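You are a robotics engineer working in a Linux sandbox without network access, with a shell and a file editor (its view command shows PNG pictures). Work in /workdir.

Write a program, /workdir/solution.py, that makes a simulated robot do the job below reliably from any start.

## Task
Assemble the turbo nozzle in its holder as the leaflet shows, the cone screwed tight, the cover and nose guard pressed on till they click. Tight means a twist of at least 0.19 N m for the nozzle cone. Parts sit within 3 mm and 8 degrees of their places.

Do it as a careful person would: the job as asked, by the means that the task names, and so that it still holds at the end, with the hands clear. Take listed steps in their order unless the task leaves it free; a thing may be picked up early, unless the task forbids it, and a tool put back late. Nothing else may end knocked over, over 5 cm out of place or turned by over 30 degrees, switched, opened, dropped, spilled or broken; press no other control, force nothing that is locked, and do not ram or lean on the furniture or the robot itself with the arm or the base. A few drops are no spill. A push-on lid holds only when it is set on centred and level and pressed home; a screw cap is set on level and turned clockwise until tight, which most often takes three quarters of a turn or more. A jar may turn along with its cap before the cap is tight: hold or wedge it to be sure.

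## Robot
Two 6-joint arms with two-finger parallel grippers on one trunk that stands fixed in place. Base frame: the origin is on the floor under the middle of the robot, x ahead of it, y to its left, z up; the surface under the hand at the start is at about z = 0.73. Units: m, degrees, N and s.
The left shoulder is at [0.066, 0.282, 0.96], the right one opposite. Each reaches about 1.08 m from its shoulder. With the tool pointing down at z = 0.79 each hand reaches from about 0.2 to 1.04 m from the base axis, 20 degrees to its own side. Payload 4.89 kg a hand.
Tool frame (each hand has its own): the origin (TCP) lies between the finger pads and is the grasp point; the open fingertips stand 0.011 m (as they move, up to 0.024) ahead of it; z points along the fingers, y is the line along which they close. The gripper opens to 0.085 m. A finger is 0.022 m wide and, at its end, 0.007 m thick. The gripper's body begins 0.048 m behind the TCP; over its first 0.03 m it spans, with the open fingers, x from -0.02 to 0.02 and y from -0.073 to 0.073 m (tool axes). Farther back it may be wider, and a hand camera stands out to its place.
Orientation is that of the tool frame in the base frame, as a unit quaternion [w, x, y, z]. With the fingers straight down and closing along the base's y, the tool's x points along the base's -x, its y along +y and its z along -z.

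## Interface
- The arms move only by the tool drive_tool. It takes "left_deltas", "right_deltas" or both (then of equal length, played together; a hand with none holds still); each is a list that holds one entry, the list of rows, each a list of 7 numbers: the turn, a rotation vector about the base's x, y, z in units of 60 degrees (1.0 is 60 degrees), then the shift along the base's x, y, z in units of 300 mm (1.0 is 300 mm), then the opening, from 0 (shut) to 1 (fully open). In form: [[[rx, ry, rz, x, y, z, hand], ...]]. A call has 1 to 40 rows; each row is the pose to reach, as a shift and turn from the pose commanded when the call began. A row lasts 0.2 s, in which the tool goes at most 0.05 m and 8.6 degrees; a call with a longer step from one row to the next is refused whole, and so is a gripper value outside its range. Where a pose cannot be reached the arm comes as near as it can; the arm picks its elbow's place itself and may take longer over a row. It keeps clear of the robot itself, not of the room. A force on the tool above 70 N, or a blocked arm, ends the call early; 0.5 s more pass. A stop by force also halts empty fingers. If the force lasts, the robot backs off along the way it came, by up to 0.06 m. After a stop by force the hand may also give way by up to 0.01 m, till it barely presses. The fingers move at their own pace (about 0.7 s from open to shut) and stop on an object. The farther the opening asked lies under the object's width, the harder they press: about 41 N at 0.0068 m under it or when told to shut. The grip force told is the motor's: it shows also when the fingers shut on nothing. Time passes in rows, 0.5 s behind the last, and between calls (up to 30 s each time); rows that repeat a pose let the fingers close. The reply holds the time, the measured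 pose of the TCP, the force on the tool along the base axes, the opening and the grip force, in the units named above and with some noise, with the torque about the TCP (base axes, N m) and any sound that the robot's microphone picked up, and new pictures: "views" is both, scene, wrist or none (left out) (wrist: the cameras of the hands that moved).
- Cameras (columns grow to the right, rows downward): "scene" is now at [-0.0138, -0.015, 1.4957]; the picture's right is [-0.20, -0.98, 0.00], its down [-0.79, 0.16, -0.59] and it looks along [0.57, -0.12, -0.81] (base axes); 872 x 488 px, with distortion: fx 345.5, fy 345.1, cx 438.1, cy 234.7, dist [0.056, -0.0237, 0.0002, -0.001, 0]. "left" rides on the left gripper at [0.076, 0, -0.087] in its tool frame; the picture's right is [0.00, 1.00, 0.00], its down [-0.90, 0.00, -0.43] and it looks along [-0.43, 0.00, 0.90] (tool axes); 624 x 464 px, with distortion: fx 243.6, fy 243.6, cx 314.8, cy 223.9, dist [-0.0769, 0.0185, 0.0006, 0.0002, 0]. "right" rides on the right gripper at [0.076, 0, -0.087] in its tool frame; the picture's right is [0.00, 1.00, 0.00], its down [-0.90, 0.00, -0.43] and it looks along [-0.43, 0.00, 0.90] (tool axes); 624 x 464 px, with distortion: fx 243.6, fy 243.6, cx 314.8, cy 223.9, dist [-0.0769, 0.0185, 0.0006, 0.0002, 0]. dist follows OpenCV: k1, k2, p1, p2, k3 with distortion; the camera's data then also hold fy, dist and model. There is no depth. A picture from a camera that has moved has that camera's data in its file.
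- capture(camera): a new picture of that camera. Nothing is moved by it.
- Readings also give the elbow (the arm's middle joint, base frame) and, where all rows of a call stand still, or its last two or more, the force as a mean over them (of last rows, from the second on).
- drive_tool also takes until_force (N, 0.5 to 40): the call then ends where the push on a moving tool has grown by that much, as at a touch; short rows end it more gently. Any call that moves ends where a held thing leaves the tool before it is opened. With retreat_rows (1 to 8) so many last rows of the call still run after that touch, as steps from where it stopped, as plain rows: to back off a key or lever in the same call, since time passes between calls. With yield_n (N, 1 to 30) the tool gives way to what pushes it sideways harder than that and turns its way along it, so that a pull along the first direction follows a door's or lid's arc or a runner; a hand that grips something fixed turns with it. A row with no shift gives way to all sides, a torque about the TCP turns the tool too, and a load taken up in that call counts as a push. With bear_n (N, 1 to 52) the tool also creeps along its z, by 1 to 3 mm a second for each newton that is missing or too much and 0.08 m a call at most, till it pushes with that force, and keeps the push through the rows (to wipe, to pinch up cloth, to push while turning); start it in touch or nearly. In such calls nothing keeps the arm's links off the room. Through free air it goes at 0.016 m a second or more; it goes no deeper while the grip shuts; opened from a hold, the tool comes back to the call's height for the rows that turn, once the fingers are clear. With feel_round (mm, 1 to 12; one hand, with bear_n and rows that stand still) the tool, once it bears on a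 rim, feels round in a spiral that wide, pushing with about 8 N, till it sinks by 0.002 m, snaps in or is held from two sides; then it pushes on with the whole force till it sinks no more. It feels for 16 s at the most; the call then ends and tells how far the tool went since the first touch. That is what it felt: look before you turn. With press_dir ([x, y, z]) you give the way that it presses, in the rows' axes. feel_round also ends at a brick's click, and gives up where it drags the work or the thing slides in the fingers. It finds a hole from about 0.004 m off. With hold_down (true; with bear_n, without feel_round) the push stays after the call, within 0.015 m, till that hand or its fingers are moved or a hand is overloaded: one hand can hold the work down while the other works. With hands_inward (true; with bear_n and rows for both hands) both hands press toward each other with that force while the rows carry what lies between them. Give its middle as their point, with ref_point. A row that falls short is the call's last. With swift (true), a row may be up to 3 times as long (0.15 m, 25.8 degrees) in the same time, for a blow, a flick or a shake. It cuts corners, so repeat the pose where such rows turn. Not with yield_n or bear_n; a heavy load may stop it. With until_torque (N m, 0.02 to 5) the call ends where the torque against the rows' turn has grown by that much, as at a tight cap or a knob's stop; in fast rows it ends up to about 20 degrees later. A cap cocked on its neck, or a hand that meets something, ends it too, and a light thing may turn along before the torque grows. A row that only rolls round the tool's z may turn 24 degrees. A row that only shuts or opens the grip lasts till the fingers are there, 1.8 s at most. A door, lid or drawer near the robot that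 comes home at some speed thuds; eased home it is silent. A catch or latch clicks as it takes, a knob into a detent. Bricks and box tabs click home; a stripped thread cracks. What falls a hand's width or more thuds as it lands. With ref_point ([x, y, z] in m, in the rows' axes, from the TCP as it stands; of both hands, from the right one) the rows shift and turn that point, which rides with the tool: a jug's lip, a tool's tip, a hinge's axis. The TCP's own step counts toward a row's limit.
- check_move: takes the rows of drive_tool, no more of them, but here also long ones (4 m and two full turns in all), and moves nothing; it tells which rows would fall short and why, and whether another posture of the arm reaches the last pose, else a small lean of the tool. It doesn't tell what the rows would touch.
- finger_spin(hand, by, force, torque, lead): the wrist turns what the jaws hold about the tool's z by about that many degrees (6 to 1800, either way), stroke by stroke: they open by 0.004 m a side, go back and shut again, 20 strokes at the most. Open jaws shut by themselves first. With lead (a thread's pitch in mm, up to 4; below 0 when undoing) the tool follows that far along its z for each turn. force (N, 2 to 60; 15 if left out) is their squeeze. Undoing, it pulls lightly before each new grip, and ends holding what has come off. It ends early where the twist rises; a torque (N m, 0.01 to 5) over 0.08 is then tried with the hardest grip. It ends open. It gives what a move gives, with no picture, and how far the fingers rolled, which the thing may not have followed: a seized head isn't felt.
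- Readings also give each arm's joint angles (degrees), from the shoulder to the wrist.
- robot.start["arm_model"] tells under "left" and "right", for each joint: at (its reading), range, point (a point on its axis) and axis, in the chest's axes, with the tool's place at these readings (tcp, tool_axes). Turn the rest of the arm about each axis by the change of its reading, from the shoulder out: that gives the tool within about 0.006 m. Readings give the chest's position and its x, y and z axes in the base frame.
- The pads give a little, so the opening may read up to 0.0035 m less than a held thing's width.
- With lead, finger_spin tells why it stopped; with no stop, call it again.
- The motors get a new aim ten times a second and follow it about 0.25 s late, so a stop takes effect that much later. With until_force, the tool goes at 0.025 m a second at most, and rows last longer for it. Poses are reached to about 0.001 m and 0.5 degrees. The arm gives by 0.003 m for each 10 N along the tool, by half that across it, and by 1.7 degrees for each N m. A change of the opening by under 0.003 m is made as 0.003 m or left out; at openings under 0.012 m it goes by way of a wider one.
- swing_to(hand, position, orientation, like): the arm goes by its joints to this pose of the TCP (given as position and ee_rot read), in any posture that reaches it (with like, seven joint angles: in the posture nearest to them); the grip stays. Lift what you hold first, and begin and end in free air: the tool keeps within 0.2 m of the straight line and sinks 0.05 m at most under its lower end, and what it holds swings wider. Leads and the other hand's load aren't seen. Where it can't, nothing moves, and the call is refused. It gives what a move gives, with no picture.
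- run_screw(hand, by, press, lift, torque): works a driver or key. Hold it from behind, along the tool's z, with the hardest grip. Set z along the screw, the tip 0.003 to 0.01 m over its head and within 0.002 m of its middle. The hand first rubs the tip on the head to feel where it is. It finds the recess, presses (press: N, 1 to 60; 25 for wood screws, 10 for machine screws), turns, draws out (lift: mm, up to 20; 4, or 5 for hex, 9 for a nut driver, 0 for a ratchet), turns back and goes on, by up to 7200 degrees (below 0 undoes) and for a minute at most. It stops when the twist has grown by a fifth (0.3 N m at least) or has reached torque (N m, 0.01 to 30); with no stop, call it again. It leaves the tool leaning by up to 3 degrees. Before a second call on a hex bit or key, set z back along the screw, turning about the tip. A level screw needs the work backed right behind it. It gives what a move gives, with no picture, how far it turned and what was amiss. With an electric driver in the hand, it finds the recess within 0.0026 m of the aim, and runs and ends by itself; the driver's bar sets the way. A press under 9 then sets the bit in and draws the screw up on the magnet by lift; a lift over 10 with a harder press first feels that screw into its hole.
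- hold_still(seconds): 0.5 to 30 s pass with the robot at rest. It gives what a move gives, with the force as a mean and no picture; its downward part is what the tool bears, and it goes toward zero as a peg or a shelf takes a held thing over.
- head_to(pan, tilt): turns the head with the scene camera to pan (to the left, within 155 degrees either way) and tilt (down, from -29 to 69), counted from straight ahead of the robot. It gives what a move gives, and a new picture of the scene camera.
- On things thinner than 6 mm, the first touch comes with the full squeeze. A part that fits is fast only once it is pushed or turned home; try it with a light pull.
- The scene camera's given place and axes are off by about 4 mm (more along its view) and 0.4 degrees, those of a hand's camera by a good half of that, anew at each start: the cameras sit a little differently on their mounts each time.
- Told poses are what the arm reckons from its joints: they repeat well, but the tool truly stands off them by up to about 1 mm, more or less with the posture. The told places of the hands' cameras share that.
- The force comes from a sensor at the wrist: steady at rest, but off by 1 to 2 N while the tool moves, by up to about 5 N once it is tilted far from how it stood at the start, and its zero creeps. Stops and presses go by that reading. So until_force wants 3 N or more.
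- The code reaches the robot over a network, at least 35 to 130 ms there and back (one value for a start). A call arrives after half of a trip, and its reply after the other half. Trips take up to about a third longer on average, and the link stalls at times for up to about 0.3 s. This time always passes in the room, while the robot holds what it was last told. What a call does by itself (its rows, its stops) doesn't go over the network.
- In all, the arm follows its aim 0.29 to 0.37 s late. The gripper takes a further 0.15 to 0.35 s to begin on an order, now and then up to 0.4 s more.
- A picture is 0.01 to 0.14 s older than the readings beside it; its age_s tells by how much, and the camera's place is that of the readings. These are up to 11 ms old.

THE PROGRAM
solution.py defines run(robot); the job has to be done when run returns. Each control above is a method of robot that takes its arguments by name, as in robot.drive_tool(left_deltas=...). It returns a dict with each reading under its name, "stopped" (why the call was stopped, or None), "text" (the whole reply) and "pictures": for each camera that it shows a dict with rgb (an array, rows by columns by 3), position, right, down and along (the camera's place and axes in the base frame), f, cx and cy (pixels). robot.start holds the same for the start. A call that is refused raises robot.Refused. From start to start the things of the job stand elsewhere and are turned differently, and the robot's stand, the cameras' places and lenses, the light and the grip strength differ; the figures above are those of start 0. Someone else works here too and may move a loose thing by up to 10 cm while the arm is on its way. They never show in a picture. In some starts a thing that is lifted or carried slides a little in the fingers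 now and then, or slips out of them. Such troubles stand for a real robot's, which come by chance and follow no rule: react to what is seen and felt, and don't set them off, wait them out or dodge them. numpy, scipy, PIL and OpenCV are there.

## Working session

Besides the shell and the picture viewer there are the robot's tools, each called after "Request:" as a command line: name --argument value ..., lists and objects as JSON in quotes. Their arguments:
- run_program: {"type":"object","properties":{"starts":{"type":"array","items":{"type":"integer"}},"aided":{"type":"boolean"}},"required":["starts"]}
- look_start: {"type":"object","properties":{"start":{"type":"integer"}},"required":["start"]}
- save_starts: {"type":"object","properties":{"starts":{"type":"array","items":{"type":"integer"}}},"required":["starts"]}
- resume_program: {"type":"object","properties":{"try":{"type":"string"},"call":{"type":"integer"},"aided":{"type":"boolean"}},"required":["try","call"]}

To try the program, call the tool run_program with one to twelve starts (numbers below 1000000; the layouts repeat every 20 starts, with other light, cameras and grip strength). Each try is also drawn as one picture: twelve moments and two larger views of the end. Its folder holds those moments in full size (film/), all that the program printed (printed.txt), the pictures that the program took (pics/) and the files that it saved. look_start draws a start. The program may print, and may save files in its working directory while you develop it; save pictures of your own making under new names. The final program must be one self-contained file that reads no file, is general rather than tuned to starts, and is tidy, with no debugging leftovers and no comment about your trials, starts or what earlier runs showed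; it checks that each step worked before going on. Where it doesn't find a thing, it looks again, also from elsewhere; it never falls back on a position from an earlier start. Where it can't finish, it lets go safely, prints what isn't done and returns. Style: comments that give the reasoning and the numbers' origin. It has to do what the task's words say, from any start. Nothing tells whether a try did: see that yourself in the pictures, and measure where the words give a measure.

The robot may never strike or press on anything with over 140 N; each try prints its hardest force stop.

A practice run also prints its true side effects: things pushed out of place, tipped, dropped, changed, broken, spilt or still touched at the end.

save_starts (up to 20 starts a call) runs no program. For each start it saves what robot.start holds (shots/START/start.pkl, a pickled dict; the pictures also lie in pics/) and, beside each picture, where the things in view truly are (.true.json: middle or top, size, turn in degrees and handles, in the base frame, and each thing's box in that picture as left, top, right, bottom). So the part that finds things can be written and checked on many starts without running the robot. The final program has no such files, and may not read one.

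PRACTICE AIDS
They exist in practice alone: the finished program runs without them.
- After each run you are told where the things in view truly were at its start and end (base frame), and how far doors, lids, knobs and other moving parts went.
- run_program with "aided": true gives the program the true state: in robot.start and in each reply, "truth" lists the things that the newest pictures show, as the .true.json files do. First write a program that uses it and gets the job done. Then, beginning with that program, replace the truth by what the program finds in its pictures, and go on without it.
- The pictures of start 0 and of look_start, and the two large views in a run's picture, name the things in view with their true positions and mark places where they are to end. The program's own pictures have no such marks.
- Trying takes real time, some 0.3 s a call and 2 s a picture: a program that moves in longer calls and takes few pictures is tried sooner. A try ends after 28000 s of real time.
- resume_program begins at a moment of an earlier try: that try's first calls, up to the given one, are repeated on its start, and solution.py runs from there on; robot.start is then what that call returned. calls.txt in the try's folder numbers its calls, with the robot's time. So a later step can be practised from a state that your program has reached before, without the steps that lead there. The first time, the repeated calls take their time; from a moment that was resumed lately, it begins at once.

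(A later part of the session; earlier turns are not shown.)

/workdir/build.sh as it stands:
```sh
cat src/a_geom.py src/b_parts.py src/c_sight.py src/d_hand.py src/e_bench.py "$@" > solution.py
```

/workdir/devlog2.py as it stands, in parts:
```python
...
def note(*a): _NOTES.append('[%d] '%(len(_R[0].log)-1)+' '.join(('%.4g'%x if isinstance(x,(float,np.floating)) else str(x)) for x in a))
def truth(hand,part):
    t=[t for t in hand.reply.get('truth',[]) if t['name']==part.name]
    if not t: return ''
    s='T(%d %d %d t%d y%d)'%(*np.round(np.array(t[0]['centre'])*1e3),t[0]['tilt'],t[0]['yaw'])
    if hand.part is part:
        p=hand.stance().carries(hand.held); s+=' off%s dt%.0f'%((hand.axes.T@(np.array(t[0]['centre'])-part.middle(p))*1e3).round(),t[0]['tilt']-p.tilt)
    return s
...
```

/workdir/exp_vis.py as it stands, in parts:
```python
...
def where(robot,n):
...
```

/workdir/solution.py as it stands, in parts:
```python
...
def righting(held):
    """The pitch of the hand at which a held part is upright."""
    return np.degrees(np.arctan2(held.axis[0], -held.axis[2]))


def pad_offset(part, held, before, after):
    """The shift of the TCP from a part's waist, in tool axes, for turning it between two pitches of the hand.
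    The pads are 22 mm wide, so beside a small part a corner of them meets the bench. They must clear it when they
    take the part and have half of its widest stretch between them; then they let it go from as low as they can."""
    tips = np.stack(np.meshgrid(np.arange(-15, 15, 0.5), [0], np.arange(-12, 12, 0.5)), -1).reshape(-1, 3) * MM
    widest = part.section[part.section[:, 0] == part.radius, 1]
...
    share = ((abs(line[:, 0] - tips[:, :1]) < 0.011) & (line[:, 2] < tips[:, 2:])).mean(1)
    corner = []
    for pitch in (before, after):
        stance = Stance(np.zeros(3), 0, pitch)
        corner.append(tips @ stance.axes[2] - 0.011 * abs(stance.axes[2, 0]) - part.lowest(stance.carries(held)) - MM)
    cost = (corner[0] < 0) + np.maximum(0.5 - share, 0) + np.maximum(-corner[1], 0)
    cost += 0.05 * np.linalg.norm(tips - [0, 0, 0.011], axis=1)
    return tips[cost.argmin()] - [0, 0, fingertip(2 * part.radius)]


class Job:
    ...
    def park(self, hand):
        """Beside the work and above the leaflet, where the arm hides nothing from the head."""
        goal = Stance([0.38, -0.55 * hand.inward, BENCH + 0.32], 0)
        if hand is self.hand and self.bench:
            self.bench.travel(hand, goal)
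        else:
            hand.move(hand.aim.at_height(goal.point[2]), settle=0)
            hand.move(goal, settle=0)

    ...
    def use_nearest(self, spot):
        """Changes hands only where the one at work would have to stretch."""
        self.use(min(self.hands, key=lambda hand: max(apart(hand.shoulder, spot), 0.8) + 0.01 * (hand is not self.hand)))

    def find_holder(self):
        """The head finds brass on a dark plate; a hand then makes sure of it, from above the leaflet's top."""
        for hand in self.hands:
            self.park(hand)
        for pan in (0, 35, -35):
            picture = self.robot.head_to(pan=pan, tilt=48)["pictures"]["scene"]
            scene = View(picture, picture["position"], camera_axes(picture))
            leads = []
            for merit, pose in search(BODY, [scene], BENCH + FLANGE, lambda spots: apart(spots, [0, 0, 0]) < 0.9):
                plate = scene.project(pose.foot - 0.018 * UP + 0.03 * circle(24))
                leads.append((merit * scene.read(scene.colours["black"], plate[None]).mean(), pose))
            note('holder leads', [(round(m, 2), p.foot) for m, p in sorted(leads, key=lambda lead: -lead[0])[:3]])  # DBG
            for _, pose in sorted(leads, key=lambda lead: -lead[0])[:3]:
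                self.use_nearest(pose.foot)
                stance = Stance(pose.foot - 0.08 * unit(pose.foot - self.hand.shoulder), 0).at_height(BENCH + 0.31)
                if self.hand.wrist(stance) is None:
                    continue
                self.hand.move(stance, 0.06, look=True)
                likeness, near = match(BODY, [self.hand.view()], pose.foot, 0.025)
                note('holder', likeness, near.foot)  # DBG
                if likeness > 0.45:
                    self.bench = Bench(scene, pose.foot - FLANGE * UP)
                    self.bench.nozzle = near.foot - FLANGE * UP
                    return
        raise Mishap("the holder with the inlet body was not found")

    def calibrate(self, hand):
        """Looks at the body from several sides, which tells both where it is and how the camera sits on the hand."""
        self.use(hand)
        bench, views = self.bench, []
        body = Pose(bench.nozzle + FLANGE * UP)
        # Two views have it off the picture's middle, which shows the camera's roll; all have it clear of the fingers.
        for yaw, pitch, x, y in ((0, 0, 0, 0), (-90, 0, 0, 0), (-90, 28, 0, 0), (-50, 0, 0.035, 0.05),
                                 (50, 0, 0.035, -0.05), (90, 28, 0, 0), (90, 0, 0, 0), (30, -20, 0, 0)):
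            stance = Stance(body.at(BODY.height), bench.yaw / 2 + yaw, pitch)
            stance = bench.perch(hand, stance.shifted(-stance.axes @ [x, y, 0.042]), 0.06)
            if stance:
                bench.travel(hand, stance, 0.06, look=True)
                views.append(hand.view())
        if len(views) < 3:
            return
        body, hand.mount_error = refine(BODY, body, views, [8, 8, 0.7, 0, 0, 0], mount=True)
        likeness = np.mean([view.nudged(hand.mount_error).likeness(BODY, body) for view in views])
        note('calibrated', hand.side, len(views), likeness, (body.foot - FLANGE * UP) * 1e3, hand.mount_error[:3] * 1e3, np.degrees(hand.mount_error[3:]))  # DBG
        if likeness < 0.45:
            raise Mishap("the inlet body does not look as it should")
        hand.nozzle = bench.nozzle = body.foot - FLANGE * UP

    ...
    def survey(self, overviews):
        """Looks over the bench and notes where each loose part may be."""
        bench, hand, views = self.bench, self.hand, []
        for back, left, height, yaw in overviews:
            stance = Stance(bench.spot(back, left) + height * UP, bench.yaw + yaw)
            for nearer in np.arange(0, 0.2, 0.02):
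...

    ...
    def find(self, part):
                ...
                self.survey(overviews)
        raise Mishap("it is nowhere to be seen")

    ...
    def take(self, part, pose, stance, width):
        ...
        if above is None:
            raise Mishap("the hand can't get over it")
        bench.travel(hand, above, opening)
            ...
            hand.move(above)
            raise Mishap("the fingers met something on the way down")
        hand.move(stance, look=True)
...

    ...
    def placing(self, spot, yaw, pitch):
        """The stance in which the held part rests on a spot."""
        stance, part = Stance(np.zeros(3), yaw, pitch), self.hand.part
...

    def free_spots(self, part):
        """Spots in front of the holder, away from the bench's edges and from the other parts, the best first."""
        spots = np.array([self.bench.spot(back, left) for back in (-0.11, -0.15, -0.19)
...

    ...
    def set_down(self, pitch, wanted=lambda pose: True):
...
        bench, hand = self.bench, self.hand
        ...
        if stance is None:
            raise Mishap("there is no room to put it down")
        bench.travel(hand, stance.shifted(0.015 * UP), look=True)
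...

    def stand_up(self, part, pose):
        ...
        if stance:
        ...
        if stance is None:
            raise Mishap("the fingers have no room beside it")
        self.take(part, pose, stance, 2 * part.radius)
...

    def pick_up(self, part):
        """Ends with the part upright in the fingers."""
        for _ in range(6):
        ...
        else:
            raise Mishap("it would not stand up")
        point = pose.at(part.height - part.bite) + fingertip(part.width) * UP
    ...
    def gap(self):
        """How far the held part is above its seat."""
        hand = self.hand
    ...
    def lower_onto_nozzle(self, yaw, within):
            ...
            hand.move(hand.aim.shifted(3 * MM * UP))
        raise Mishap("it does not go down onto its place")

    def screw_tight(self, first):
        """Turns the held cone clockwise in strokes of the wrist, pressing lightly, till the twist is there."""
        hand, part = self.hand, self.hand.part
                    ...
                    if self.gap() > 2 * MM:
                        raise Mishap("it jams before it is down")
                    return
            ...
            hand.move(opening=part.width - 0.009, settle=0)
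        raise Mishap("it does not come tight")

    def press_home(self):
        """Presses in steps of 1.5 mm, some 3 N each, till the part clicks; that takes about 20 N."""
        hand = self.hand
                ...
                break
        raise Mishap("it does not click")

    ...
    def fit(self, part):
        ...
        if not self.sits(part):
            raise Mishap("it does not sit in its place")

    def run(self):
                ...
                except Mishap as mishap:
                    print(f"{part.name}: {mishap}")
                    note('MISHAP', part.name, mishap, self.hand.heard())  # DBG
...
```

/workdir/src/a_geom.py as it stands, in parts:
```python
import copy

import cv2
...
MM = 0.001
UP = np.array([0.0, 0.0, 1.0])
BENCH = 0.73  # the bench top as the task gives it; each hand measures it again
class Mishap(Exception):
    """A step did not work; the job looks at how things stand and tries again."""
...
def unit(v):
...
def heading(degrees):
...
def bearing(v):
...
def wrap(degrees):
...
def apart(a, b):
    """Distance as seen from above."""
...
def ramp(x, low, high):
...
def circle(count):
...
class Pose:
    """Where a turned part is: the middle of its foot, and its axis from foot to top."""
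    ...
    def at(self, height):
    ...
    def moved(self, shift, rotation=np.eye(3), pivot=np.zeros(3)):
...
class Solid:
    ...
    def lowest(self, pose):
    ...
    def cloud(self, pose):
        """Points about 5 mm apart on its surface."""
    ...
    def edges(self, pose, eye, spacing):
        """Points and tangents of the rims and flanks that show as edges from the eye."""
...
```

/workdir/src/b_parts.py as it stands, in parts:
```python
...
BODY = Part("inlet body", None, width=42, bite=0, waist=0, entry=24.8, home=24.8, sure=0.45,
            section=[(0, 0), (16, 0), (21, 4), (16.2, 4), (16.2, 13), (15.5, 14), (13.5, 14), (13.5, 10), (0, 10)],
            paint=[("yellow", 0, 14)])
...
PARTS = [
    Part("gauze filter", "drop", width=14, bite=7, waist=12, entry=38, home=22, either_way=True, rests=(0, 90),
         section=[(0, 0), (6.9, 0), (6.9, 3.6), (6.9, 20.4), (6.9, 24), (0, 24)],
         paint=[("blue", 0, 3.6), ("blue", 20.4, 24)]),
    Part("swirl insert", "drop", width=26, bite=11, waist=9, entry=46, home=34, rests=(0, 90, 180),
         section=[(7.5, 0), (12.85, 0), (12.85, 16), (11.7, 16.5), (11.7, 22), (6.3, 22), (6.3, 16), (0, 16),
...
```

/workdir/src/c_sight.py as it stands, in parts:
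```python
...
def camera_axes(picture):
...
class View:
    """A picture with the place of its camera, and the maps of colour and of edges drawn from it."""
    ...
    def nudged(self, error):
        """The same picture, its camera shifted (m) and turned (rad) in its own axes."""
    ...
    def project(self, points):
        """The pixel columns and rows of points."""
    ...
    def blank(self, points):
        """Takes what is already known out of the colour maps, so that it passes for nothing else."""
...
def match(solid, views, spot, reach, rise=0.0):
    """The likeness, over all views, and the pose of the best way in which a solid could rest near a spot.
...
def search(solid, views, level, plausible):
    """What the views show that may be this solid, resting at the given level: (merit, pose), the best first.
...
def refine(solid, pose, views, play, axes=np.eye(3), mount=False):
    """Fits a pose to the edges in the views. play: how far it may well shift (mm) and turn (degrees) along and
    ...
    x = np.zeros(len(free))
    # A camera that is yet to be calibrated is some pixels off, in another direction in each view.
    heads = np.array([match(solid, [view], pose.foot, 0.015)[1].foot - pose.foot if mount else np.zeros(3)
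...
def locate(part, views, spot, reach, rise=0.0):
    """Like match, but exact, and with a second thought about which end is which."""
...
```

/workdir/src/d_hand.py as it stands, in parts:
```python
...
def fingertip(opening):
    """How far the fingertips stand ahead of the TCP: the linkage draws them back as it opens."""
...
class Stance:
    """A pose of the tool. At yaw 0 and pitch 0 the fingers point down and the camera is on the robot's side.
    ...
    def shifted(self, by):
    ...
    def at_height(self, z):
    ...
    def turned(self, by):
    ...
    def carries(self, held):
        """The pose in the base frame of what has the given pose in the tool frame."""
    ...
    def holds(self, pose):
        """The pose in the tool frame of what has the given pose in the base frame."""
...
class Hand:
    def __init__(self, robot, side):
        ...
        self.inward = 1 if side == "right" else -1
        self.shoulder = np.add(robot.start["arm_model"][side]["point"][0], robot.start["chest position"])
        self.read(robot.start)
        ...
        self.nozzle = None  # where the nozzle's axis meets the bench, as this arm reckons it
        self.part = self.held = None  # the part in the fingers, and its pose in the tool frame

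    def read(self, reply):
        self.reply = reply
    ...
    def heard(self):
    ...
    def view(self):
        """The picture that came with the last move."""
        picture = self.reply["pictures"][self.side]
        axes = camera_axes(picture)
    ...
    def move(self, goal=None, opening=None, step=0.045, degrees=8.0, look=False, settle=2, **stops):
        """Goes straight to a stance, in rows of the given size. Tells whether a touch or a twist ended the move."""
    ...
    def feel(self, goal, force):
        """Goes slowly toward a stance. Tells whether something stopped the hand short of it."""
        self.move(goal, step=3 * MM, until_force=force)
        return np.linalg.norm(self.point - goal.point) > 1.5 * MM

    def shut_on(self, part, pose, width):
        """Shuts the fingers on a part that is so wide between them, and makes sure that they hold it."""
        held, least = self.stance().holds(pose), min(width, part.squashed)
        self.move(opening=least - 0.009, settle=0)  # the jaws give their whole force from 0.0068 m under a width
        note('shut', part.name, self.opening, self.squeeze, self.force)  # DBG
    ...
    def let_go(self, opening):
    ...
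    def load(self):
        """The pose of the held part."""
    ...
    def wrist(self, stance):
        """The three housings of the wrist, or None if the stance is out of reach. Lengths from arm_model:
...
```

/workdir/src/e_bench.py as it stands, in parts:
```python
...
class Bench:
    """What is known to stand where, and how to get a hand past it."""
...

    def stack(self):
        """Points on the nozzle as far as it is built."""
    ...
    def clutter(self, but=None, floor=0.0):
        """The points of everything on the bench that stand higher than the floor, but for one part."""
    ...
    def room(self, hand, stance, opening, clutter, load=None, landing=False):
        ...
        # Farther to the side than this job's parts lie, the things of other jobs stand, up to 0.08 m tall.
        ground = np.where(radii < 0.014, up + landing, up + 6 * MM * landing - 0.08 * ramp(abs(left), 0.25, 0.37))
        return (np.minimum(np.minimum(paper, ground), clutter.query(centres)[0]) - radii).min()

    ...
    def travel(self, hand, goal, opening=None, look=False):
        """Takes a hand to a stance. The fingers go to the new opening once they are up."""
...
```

```bash
cd /workdir && cat > src/f_job.py <<'E'

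# ---------------------------------------------------------------- the job

PITCHES = -45, 62  # beyond these, the camera or the housing opposite it comes too near the bench
SLANTS = 0, -20, 20, -40, -45, -34, 57, 62, 51, 45  # pitches to take a part at for turning it, the handiest first
GAPE = 0.012  # how much wider than a part the fingers come down: six times the error of a close look
# How far above its seat a part rests till it is fastened: four turns of a 1.5 mm thread, or the bead of a snap.
TRAVEL = {"drop": 0.0, "screw": 6 * MM, "snap": 1.2 * MM}
SEATED = 2.5 * MM  # the task allows 3 mm, and the nearest rim on which a part could stand is 4 mm up
# Overviews as (back, left, height, yaw) from the nozzle. The first round sees the whole place from two sides;
# the others look from elsewhere and lower, behind the nozzle and out to the bench's edges.
OVERVIEWS = [[(0.04, 0, 0.27, 0), (-0.15, 0, 0.27, 0), (-0.04, 0.12, 0.27, 90), (-0.04, -0.12, 0.27, -90)],
             [(0.05, 0.13, 0.19, 40), (0.05, -0.13, 0.19, -40), (-0.12, -0.15, 0.19, -110), (-0.12, 0.15, 0.19, 110),
              (-0.22, 0, 0.19, 0)],
             [(0, 0.28, 0.25, 0), (-0.22, 0.2, 0.25, 0), (-0.22, -0.15, 0.25, 0), (0.04, 0, 0.17, 130),
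              (0.04, 0, 0.17, -130)]]


def righting(held):
    """The pitch of the hand at which a held part is upright."""
    return np.degrees(np.arctan2(held.axis[0], -held.axis[2]))


def pad_offset(part, held, before, after):
    """The shift of the TCP from a part's waist, in tool axes, for turning it between two pitches of the hand.
    The pads are 22 mm wide, so beside a small part a corner of them meets the bench. They must clear it when they
    take the part and have half of its widest stretch between them; then they let it go from as low as they can."""
    tips = np.stack(np.meshgrid(np.arange(-15, 15, 0.5), [0], np.arange(-12, 12, 0.5)), -1).reshape(-1, 3) * MM
    widest = part.section[part.section[:, 0] == part.radius, 1]
    line = held.at(np.linspace(widest.min(), widest.max(), 30))
    share = ((abs(line[:, 0] - tips[:, :1]) < 0.011) & (line[:, 2] < tips[:, 2:])).mean(1)
    corner = []
    for pitch in (before, after):
        stance = Stance(np.zeros(3), 0, pitch)
        corner.append(tips @ stance.axes[2] - 0.011 * abs(stance.axes[2, 0]) - part.lowest(stance.carries(held)) - MM)
    cost = (corner[0] < 0) + np.maximum(0.5 - share, 0) + np.maximum(-corner[1], 0)
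    cost += 0.05 * np.linalg.norm(tips - [0, 0, 0.011], axis=1)
    return tips[cost.argmin()] - [0, 0, fingertip(2 * part.radius)]


class Job:
    def __init__(self, robot):
        self.robot = robot
        self.hands = [Hand(robot, side) for side in ("left", "right")]
        self.hand = None  # the one at work; the other is parked
        self.bench = None
        self.leads = {}  # part: poses in which it may be, the likeliest first

    # ------------------------------------------------------------ getting ready

    def park(self, hand):
        """Beside the work and above the leaflet, where the arm hides nothing from the head."""
        goal = Stance([0.38, -0.55 * hand.inward, BENCH + 0.32], 0)
        if hand is self.hand and self.bench:
            self.bench.travel(hand, goal)
        else:
            hand.move(hand.aim.at_height(goal.point[2]), settle=0)
            hand.move(goal, settle=0)

    def use(self, hand):
        if self.hand not in (None, hand):
            self.park(self.hand)
        self.hand = hand

    def use_nearest(self, spot):
        """Changes hands only where the one at work would have to stretch."""
        self.use(min(self.hands, key=lambda hand: max(apart(hand.shoulder, spot), 0.8) + 0.01 * (hand is not self.hand)))

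    def find_holder(self):
        """The head finds brass on a dark plate; a hand then makes sure of it, from above the leaflet's top."""
        for hand in self.hands:
            self.park(hand)
        for pan in (0, 35, -35):
            picture = self.robot.head_to(pan=pan, tilt=48)["pictures"]["scene"]
            scene = View(picture, picture["position"], camera_axes(picture))
            leads = []
            for merit, pose in search(BODY, [scene], BENCH + BODY.home, lambda spots: apart(spots, 0) < 0.9):
                plate = scene.project(pose.foot - 0.018 * UP + 0.03 * circle(24))
                leads.append((merit * scene.read(scene.colours["black"], plate[None]).mean(), pose))
            note('holder leads', [(round(m, 2), p.foot) for m, p in sorted(leads, key=lambda lead: -lead[0])[:3]])  # DBG
            for _, pose in sorted(leads, key=lambda lead: -lead[0])[:3]:
                self.use_nearest(pose.foot)
                stance = Stance(pose.foot - 0.08 * unit(pose.foot - self.hand.shoulder), 0).at_height(BENCH + 0.31)
                if self.hand.wrist(stance) is None:
                    continue
                self.hand.move(stance, 0.06, look=True)
                likeness, near = match(BODY, [self.hand.view()], pose.foot, 0.025)
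                note('holder', likeness, near.foot)  # DBG
                if likeness > BODY.sure:
                    self.bench = Bench(scene, pose.foot - BODY.home * UP)
                    self.bench.nozzle = near.foot - BODY.home * UP
                    return
        raise Mishap("the holder with the inlet body was not found")

    def calibrate(self, hand):
        """Looks at the body from several sides, which tells both where it is and how the camera sits on the hand.
        Tells whether that worked."""
        self.use(hand)
        bench, views = self.bench, []
        body = Pose(bench.nozzle + BODY.home * UP)
        # Two views have it off the picture's middle, which shows the camera's roll; all have it clear of the fingers.
        for yaw, pitch, x, y in ((0, 0, 0, 0), (-90, 0, 0, 0), (-90, 28, 0, 0), (-50, 0, 0.035, 0.05),
                                 (50, 0, 0.035, -0.05), (90, 28, 0, 0), (90, 0, 0, 0), (30, -20, 0, 0)):
            stance = Stance(body.at(BODY.height), bench.yaw / 2 + yaw, pitch)
            views += self.look_from([stance.shifted(-stance.axes @ [x, y, 0.042])], 0.06)
        if len(views) < 4:
            return False
        body, error = refine(BODY, body, views, [8, 8, 0.7, 0, 0, 0], mount=True)
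        likeness = [view.nudged(error).likeness(BODY, body)[0] for view in views]
        note('calibrated', hand.side, len(views), np.array(likeness), (body.foot - BODY.home * UP) * 1e3, error[:3] * 1e3, np.degrees(error[3:]))  # DBG
        if min(likeness) < BODY.sure:
            return False
        hand.mount_error = error
        hand.nozzle = bench.nozzle = body.foot - BODY.home * UP
        return True

    def get_ready(self):
        self.find_holder()
        # The nearer hand comes last, as it then goes on with the work.
        farthest_first = sorted(self.hands, key=lambda hand: -apart(hand.shoulder, self.bench.nozzle))
        self.hands = [hand for hand in farthest_first if self.calibrate(hand) or self.calibrate(hand)]
        if not self.hands:
            raise Mishap("the inlet body could not be measured")
        self.use_nearest(self.bench.nozzle)

    # ------------------------------------------------------------ finding parts

    def look_from(self, stances, opening):
        """A list of the view from the first of the stances that the hand can get to, or an empty one."""
        for stance in stances:
            perch = self.bench.perch(self.hand, stance, opening)
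            if perch:
                self.bench.travel(self.hand, perch, opening, look=True)
                return [self.hand.view()]
        return []

    def look_at(self, part, pose):
        """Two close views, about at right angles, of a part that may have this pose; fewer if it is out of reach."""
        self.use_nearest(pose.foot)
        ahead = Stance(part.middle(pose), self.bench.yaw / 2).at_height(part.cloud(pose)[:, 2].max() + 0.04)
        side = 90 if self.hand.aim.yaw > ahead.yaw else -90
        return [view for turns in ((side, -side), (0, 30, -30))
                for view in self.look_from(map(ahead.turned, turns), 2 * part.radius + 0.02)]

    def survey(self, overviews):
        """Looks over the bench and notes where each loose part may be."""
        bench, hand, views = self.bench, self.hand, []
        for back, left, height, yaw in overviews:
            stance = Stance(bench.spot(back, left) + height * UP, bench.yaw + yaw)
            nearer = np.arange(0, 0.2, 0.02)[:, None] * unit(hand.shoulder - stance.point)
            views += self.look_from(map(stance.shifted, nearer), 0.06)
        for view in views:
            view.blank(bench.stack())
        # The gaudy ones first: once known, they can't be taken for the grey ones.
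        order = ["red", "yellow", "blue", "green", "black", "white", "steel"]
        for part in sorted(PARTS[len(bench.fitted):], key=lambda part: order.index(part.paint[0][0])):
            found = search(part, views, hand.nozzle[2], bench.plausible)
            self.leads[part] = [pose for merit, pose in found if merit > max(0.4 * part.sure, 0.5 * found[0][0])][:3]
            note('survey', part.name, [(round(m, 2), (part.middle(p)[:2] * 1e3).round(), round(p.tilt)) for m, p in found[:2]], truth(hand, part))  # DBG
            if self.leads[part]:
                bench.loose[part] = self.leads[part][0]
            if found and found[0][0] > part.sure:
                for view in views:
                    view.blank(part.cloud(found[0][1]))

    def look_closely(self, part, guess):
        """The exact pose of a part; None if it is not there."""
        views = self.look_at(part, guess)
        if len(views) < 2:
            return None
        spot = np.r_[part.middle(guess)[:2], self.hand.nozzle[2]]
        likeness, pose = locate(part, views, spot, 0.015)
        note('seen', part.name, round(likeness, 2), part.middle(pose) * 1e3, 'tilt', round(pose.tilt), round(bearing(pose.axis)), 'dz', round((part.lowest(pose) - spot[2]) * 1e3, 1), truth(self.hand, part))  # DBG
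        pose = pose.moved(UP * (spot[2] - part.lowest(pose)))
        if likeness < 2 * part.sure and self.bench.clutter(but=part).query(part.cloud(pose))[0].min() < 0.01:
            # It is next to something and fits none too well: it may lean on that, or lie on the holder.
            propped = locate(part, views, spot, 0.015, rise=0.018)
            note('propped', round(propped[0], 2), part.middle(propped[1]) * 1e3, 'tilt', round(propped[1].tilt), round(bearing(propped[1].axis)))  # DBG
            if propped[0] > 1.25 * max(likeness, part.sure):
                return propped[1]
        return pose if likeness > part.sure else None

    def find(self, part):
        for overviews in OVERVIEWS + [None]:
            while self.leads.get(part):
                pose = self.look_closely(part, self.leads[part].pop(0))
                if pose:
                    self.bench.loose[part] = pose
                    return pose
            if overviews:
                self.survey(overviews)
        raise Mishap("it is nowhere to be seen")

    # ------------------------------------------------------------ handling

    def roomiest(self, options, clutter, load=None):
        """Of (stance, width between the fingers, ...) in the order of preference, the first with room enough to come
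        down, else the roomiest. None if all overlap something by more than the spheres stand off the real hand."""
        best = -1.5 * MM, None
        for option in options:
            stance, width = option[:2]
            room = min(self.bench.room(self.hand, stance.shifted(rise * UP), width + GAPE, clutter, load, landing=True)
                       for rise in (0, 0.02, 0.05))
            if room >= self.bench.MARGIN:
                return option
            best = max(best, (room, option), key=lambda each: each[0])
        return best[1]

    def roomiest_grip(self, part, pose, options):
        return self.roomiest(options, self.bench.clutter(but=part, floor=part.lowest(pose)))

    def grip_to_fit(self, part, pose):
        """The grip from above in which an upright part goes onto the nozzle: (stance, width), or None."""
        ahead = Stance(pose.at(part.height - part.bite) + fingertip(part.width) * UP, self.bench.yaw / 2)
        return self.roomiest_grip(part, pose, [(ahead.turned(yaw), part.width) for yaw in sorted(range(-90, 91, 15), key=abs)])

    def grip_to_turn(self, part, pose, tilt):
        """A grip across a part's axis from which the wrist can bring it to a tilt: (stance, width, the pitch that
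        does it), or None."""
        yaws = bearing(pose.axis) + np.arange(-360, 361, 180) if 4 < pose.tilt < 176 else np.arange(-180, 181, 30)
        options = []
        for pitch, yaw, lean in itertools.product(SLANTS, sorted(yaws, key=abs), {tilt, -tilt, tilt + 180 * part.either_way}):
            stance = Stance(pose.at(part.waist), yaw, pitch)
            held = stance.holds(pose)
            after = wrap(righting(held) + lean)
            if PITCHES[0] - 1 < after < PITCHES[1] + 1:
                options.append((stance.shifted(stance.axes @ pad_offset(part, held, pitch, after)), 2 * part.radius, after))
        return self.roomiest_grip(part, pose, options)

    def grip_to_shift(self, part, pose):
        """Any grip from above that keeps off what the part lies against: (stance, width, pitch), or None."""
        middle, across = part.middle(pose), bearing(pose.axis)
        middle[2] = max(part.lowest(pose) + 1.5 * MM, middle[2] - 0.011)  # where the fingertips go
        ways = [(yaw, 2 * part.radius) for yaw in across + np.arange(-180, 180, 180 if 4 < pose.tilt < 176 else 15)]
        if 75 < pose.tilt < 105:
            ways += [(across + yaw, part.height) for yaw in (-90, 90)]
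        return self.roomiest_grip(part, pose, [
            (Stance(middle + aside * heading(yaw) + (rise + fingertip(width)) * UP, wrap(yaw)), width, 0)
            for rise in (0, 3.5 * MM) for aside in (0, 5 * MM, -5 * MM) for yaw, width in ways])

    def take(self, part, pose, grip):
        """Lowers the open fingers round a part and shuts them."""
        if grip is None:
            raise Mishap("the fingers have no room beside it")
        (stance, width), hand = grip[:2], self.hand
        above = self.bench.perch(hand, stance, width + GAPE)
        if above is None:
            raise Mishap("the hand can't get over it")
        self.bench.travel(hand, above, width + GAPE)
        if hand.feel(stance, 6):
            raise Mishap("the fingers met something on the way down")
        hand.move(stance)
        hand.shut_on(part, pose, width)

    def release(self):
        hand = self.hand
        self.bench.loose[hand.part] = hand.load()
        hand.let_go(hand.width + GAPE)

    def placing(self, spot, yaw, pitch):
        """The stance in which the held part rests on a spot."""
        stance, part = Stance(np.zeros(3), yaw, pitch), self.hand.part
        pose = stance.carries(self.hand.held)
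        return stance.shifted(spot - np.r_[part.middle(pose)[:2], part.lowest(pose)])

    def free_spots(self, part):
        """Spots in front of the holder, away from the bench's edges and from the other parts, the best first."""
        spots = np.array([self.bench.spot(back, left) for back in (-0.11, -0.15, -0.19)
                          for left in (0, 0.05, -0.05, 0.1, -0.1)])
        spots[:, 2] = self.hand.nozzle[2]
        gaps = self.bench.clutter(but=part).query(spots + 0.01 * UP)[0]
        return spots[np.argsort(-np.minimum(gaps, 0.06), kind="stable")][:8]

    def set_down(self, pitch, wanted=lambda pose: True):
        """Puts the held part on a free spot, with the hand at this pitch, in a pose that is wanted if there is one."""
        bench, hand, part = self.bench, self.hand, self.hand.part
        yaws = sorted(np.arange(-150, 151, 30), key=lambda yaw: abs(yaw - hand.aim.yaw))
        options = [(self.placing(spot, yaw, pitch), hand.width) for spot in self.free_spots(part) for yaw in yaws]
        around = bench.clutter(but=part), part.cloud(hand.held)
        option = (self.roomiest((each for each in options if wanted(each[0].carries(hand.held))), *around)
                  or self.roomiest(options, *around))
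        if option is None:
            raise Mishap("there is no room to put it down")
        stance = option[0]
        bench.travel(hand, stance.shifted(0.018 * UP))
        hand.feel(stance.shifted(-6 * MM * UP), 3)
        note('touch', stance.point * 1e3, round(stance.yaw), round(pitch), (hand.point[2] - stance.point[2]) * 1e3, hand.force)  # DBG
        self.release()
        self.leads[part] = [bench.loose[part]]

    def stand_up(self, part, pose):
        """One step toward standing free: from upside down to lying, or from lying to standing. Where the slanted
        hand has no room for that, the part is first moved to where it has."""
        tilt = part.rests[1] if pose.tilt > 107 else 0  # the wrist turns it by 107 degrees at the most
        grip = self.grip_to_turn(part, pose, tilt)
        note('turning', grip and (round(grip[0].yaw), grip[0].pitch, round(grip[2])))  # DBG
        if grip:
            self.take(part, pose, grip)
            self.set_down(grip[2])
        else:
            self.take(part, pose, self.grip_to_shift(part, pose))
            self.set_down(0, lambda after: self.grip_to_turn(part, after, tilt))

    def pick_up(self, part):
        """Ends with the part upright in the fingers."""
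        for _ in range(6):
            pose = self.find(part)
            grip = pose.tilt < 4 and self.grip_to_fit(part, pose)
            if grip:
                return self.take(part, pose, grip)
            self.stand_up(part, pose)
        raise Mishap("it would not stand up")

    # ------------------------------------------------------------ fitting

    def gap(self):
        """How far the held part is above its seat."""
        hand = self.hand
        return hand.load().foot[2] - hand.nozzle[2] - hand.part.home

    def allow_for_sliding(self):
        """Looks how far the held part has slid down between the pads since it was taken."""
        hand, part = self.hand, self.hand.part
        slides = np.arange(1, -15, -0.5)[:, None] * MM * UP
        likeness = hand.view().likeness(part, hand.load(), slides)
        note('slid', part.name, -slides[likeness.argmax(), 2] * 1e3, round(likeness.max(), 2), round(likeness[2], 2), hand.opening, truth(hand, part))  # DBG
        if likeness.max() < part.sure / 2:
            raise Mishap("it has shifted in the fingers")
        hand.held = hand.stance().holds(hand.load().moved(slides[likeness.argmax()]))

    def lower_onto_nozzle(self, yaw):
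        """Lowers the held part till it bears. Where it stands on a rim instead of going down, it is lifted off and
        tried a little to each side."""
        hand, part = self.hand, self.hand.part
        self.bench.travel(hand, self.placing(hand.nozzle + (part.entry + 0.012) * UP, yaw, righting(hand.held)), look=True)
        self.allow_for_sliding()
        for aside in np.vstack([np.zeros(3), 0.9 * MM * circle(4), 1.8 * MM * circle(8)]):
            goal = self.placing(hand.nozzle + aside + (part.home - 1.5 * MM) * UP, yaw, righting(hand.held))
            hand.move(goal.at_height(hand.aim.point[2]))
            hand.feel(goal, 4)
            note('bears', round(self.gap() * 1e3, 1), aside * 1e3, (hand.point - goal.point)[:2] * 1e3, hand.force)  # DBG
            if self.gap() < TRAVEL[part.fixing] + SEATED:
                return
            hand.move(hand.aim.shifted(3 * MM * UP))
        raise Mishap("it does not go down onto its place")

    def wound_back(self):
        """The yaw from which the wrist has room for a clockwise stroke of 240 degrees over the nozzle."""
        return bearing(self.hand.nozzle - self.hand.shoulder) + 120

    def screw_tight(self):
        """Turns the held cone clockwise in strokes of the wrist, pressing lightly, till the twist is there."""
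        hand, part = self.hand, self.hand.part
        for _ in range(12):  # six strokes take it down its thread
            start = Stance(np.r_[hand.nozzle[:2], hand.point[2]], self.wound_back())
            # It runs with 0.05 N m. The last turn is slower, as a stop takes effect late.
            stopped = hand.move(start.turned(-240), degrees=8 if self.gap() > 1.6 * MM else 4, bear_n=4, until_torque=0.2)
            note('stroke', round(self.gap() * 1e3, 1), round(hand.aim.yaw), hand.force, hand.torque, hand.opening)  # DBG
            # After a stop the hand springs back, and the body has some play in its holder; so the twist that counts is
            # read at rest. 0.28 N m is well over the 0.19 asked, and the thread bears 0.45.
            for _ in range(15 * stopped):
                hand.move(hand.aim.turned(-2))
                note('  more', round(hand.aim.yaw), hand.torque)  # DBG
                if hand.torque[2] > 0.28:
                    if self.gap() > SEATED:
                        raise Mishap("it jams before it is down")
                    return
            cone = Pose(np.r_[hand.nozzle[:2], hand.load().foot[2]])
            hand.move(hand.aim.shifted(1.2 * MM * UP), settle=0)  # the arm gives that much under the 4 N
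            self.release()
            hand.aim = hand.stance()
            hand.move(Stance(cone.at(part.height - part.bite) + fingertip(part.width) * UP, start.yaw), settle=1)
            hand.shut_on(part, cone, part.width)
        raise Mishap("it does not come tight")

    def press_home(self):
        """Presses in steps of 1.5 mm, some 3 N each, till the part clicks; that takes about 20 N."""
        hand = self.hand
        start, rest = hand.aim, hand.force[2]
        while "snap" not in hand.heard() and hand.force[2] < 35 and start.point[2] - hand.aim.point[2] < 0.025:
            hand.move(hand.aim.shifted(-1.5 * MM * UP), settle=1)
            note('  press', round(self.gap() * 1e3, 1), hand.force, hand.heard())  # DBG
        clicked = "snap" in hand.heard()
        hand.move(start.at_height(hand.point[2]))
        if not clicked:
            # It may have been home already, and then it holds against a light pull.
            hand.move(hand.aim.shifted(2.5 * MM * UP))
            note('  pull', round(self.gap() * 1e3, 1), hand.force, hand.heard())  # DBG
            if hand.force[2] > rest - 3:
                raise Mishap("it does not click")

    def sits(self, part, views):
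        """The pose in which the views show a part upright on the nozzle, at its seat or a little above; else None."""
        pose = Pose(self.hand.nozzle + part.home * UP)
        for view in views:
            view.floor = self.hand.nozzle[2] + (BODY.home + BODY.height) * (part.fixing == "drop")
        rises = np.arange(-2, 10, 0.5)[:, None] * MM * UP
        likeness = np.mean([view.likeness(part, pose, rises) for view in views], 0)
        pose = refine(part, pose.moved(rises[likeness.argmax()]), views, [0.5, 0.5, 1, 0, 0, 0])[0]
        likeness = np.mean([view.likeness(part, pose) for view in views])
        note('sits', part.name, round(likeness, 2), (pose.foot - self.hand.nozzle - part.home * UP) * 1e3, truth(self.hand, part))  # DBG
        return pose if likeness > part.sure and self.is_down(part, pose) else None

    def is_down(self, part, pose):
        return pose.foot[2] - self.hand.nozzle[2] - part.home < TRAVEL[part.fixing] + SEATED

    def fasten(self, part):
        """Finishes with the held part, which rests in its place."""
        try:
            if part.fixing == "screw":
                self.screw_tight()
            elif part.fixing == "snap":
                self.press_home()
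        finally:
            if self.hand.part:
                self.release()  # even after a mishap: half fastened, it must not be pulled at
        if part.fixing == "drop" and not self.sits(part, self.look_at(part, self.bench.loose[part])):
            raise Mishap("it does not sit in its place")
        self.bench.add(part)

    def fit(self, part):
        self.pick_up(part)
        self.lower_onto_nozzle(self.wound_back() if part.fixing == "screw" else self.hand.aim.yaw)
        self.fasten(part)

    # ------------------------------------------------------------ when things go wrong

    def free_hand(self):
        """Puts down what the hand still holds, and raises it over anything that may have fallen."""
        hand = self.hand
        hand.read(self.robot.hold_still(seconds=2))
        hand.aim = hand.stance()
        if hand.part and hand.squeeze > 10:
            try:
                self.set_down(np.clip(righting(hand.held), *PITCHES))
            except Mishap:
                if hand.squeeze > 10:
                    hand.feel(hand.aim.at_height(BENCH), 4)
        hand.let_go(max(hand.opening, hand.width + GAPE))
        hand.move(hand.aim.at_height(max(hand.aim.point[2], BENCH + 0.2)))

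    def review(self):
        """Looks at the nozzle: the part in work may have come to rest on it, or have knocked others off.
        Deals with what it finds, and tells whether the nozzle is now known to be in order."""
        bench, part = self.bench, PARTS[len(self.bench.fitted)]
        self.leads = {}
        bench.loose[part] = Pose(bench.nozzle + part.entry * UP)  # the highest that it can be
        views = self.look_at(part, bench.loose[part])
        del bench.loose[part]
        while True:
            pose = self.sits(part, views)
            if pose and part.fixing == "drop":
                bench.add(part)
                return True
            if pose:
                bench.loose[part] = pose
                grip = Stance(pose.at(part.height - part.bite) + fingertip(part.width) * UP, self.hand.aim.yaw)
                self.take(part, pose, (grip, part.width))
                self.fasten(part)
                return True
            likeness, pose = locate(part, views, self.hand.nozzle + part.home * UP, 0.012, part.entry - part.home + 0.004)
            note('askew', part.name, round(likeness, 2), part.middle(pose) * 1e3, round(pose.tilt), round(bearing(pose.axis)), truth(self.hand, part))  # DBG
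            if likeness > 1.4 * part.sure:
                bench.loose[part] = pose
                self.stand_up(part, pose)
                return False
            if not bench.fitted or bench.fitted[-1].fixing != "drop" or self.sits(bench.fitted[-1], views):
                return True
            part = bench.fitted.pop()

    def assemble(self):
        bench, mishaps, in_order = self.bench, collections.Counter(), True
        while len(bench.fitted) < len(PARTS):
            part = PARTS[len(bench.fitted)]
            try:
                if in_order:
                    self.fit(part)
                else:
                    mishaps[part] += 1
                    self.free_hand()
                    in_order = self.review()
            except (Mishap, self.robot.Refused) as mishap:
                print(f"{part.name}: {mishap}")
                note('MISHAP', part.name, mishap)  # DBG
                in_order = False
            if mishaps[part] > 10:
                raise Mishap(f"the {part.name} keeps going wrong")

    def withdraw(self):
        if self.hand:
            self.free_hand()
            self.park(self.hand)


def run(robot):
    job = Job(robot)
    for steps in ([job.get_ready, job.assemble], [job.withdraw]):
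        try:
            for step in steps:
                step()
        except (Mishap, robot.Refused) as mishap:
            print(f"Stopped: {mishap}.")
    missing = [part.name for part in PARTS[len(job.bench.fitted) if job.bench else 0:]]
    print("Not fitted: " + ", ".join(missing) + "." if missing else "The nozzle is assembled.")
E
python3 - <<'E'
p='src/a_geom.py'; s=open(p).read()
s=s.replace("import copy\n","import collections\nimport copy\nimport itertools\n")
open(p,'w').write(s)
p='src/e_bench.py'; s=open(p).read()
s=s.replace('''        ground = np.where(radii < 0.014, up + landing, up + 6 * MM * landing - 0.08 * ramp(abs(left), 0.25, 0.37))
''','''        ground = np.where(radii < 0.014, up, up - 0.08 * ramp(abs(left), 0.25, 0.37))
        if landing:
            ground = np.where(radii < 0.014, np.inf, ground + 6 * MM)
''')
s=s.replace('''    def stack(self):''','''    def add(self, part):
        self.fitted.append(part)
        self.loose.pop(part, None)

    def stack(self):''')
open(p,'w').write(s)
p='src/d_hand.py'; s=open(p).read()
s=s.replace('''        self.move(goal, step=3 * MM, until_force=force)
        return np.linalg.norm(self.point - goal.point) > 1.5 * MM
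''','''        for _ in range(2):  # the sensor's error may end a move too, but a real touch does so twice
            self.move(goal, step=3 * MM, until_force=force)
            if np.linalg.norm(self.point - goal.point) < 1.7 * MM:
                return False
        return True
''')
s=s.replace('''        held, least = self.stance().holds(pose), min(width, part.squashed)
''','''        held, least, self.width = self.stance().holds(pose), min(width, part.squashed), width
''')
s=s.replace('''        self.part = self.held = None  # the part in the fingers, and its pose in the tool frame
''','''        self.part = self.held = None  # the part in the fingers, and its pose in the tool frame
        self.width = 0.0  # how wide that part is between the pads when it is not squeezed
''')
open(p,'w').write(s)
E
sed -i 's/^def truth(hand,part):/def truth(hand,part):\n    if "truth" not in hand.reply: return ""/' devlog2.py; sh build.sh src/f_job.py devlog2.py; python3 -c "import solution"
```

```text
(no output)
```

Request:
run_program --starts '[22,23]' --aided true

```text
start 22: the program ran to its end; ended at 720 s after 265 calls; force stops 0; side effects: none; picture: runs/030_start22/film.png
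truly, at the start (base frame, m): gauze filter middle [0.571, -0.115, 0.742], turned 155.0 degrees; swirl insert middle [0.552, 0.055, 0.741], turned 172.0 degrees; rotor middle [0.776, -0.078, 0.748], turned -66.0 degrees; ceramic seat middle [0.652, 0.083, 0.734], turned 21.0 degrees; nozzle cone middle [0.697, 0.199, 0.749], turned -54.0 degrees; nozzle cover middle [0.751, 0.041, 0.752], turned 122.0 degrees; nose guard middle [0.559, -0.164, 0.736], turned -130.0 degrees; yellow tray middle [0.655, 0.31, 0.741], turned -90.0 degrees; nozzle inlet body middle [0.655, -0.02, 0.751], turned -90.0 degrees
truly, at the end (base frame, m): nozzle cone middle [0.655, -0.02, 0.793], turned -32.0 degrees; nozzle cover middle [0.655, -0.02, 0.804], turned -68.0 degrees; nose guard middle [0.655, -0.02, 0.836], turned -130.0 degrees; new piston middle [0.595, 0.585, 0.752], turned -90.0 degrees
nozzle cover: it slipped out of the fingers
The nozzle is assembled.

start 23: the program ran to its end; ended at 616 s after 227 calls; force stops 0; side effects: none; picture: runs/030_start23/film.png
truly, at the start (base frame, m): gauze filter middle [0.516, -0.2, 0.742], turned 157.0 degrees; swirl insert middle [0.643, -0.058, 0.741], turned 97.0 degrees; rotor middle [0.633, -0.142, 0.748], turned 40.0 degrees; ceramic seat middle [0.688, 0.014, 0.734], turned -58.0 degrees; nozzle cone middle [0.561, -0.128, 0.749], turned 33.0 degrees; nozzle cover middle [0.599, -0.245, 0.752], turned 87.0 degrees; nose guard middle [0.788, -0.029, 0.736], turned 72.0 degrees; yellow tray middle [0.705, 0.21, 0.741], turned -90.0 degrees; nozzle inlet body middle [0.705, -0.12, 0.751], turned -90.0 degrees; leaflet middle [0.955, -0.116, 0.863], turned -83.0 degrees
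truly, at the end (base frame, m): swirl insert middle [0.705, -0.12, 0.775], turned 95.0 degrees; rotor middle [0.704, -0.12, 0.799], turned 37.0 degrees; ceramic seat middle [0.705, -0.12, 0.815], turned -63.0 degrees; nozzle cone middle [0.705, -0.12, 0.793], turned -6.0 degrees; nozzle cover middle [0.705, -0.12, 0.804], turned -95.0 degrees; nose guard middle [0.705, -0.12, 0.836], turned 72.0 degrees; new piston middle [0.645, 0.485, 0.752], turned -90.0 degrees
The nozzle is assembled.
```

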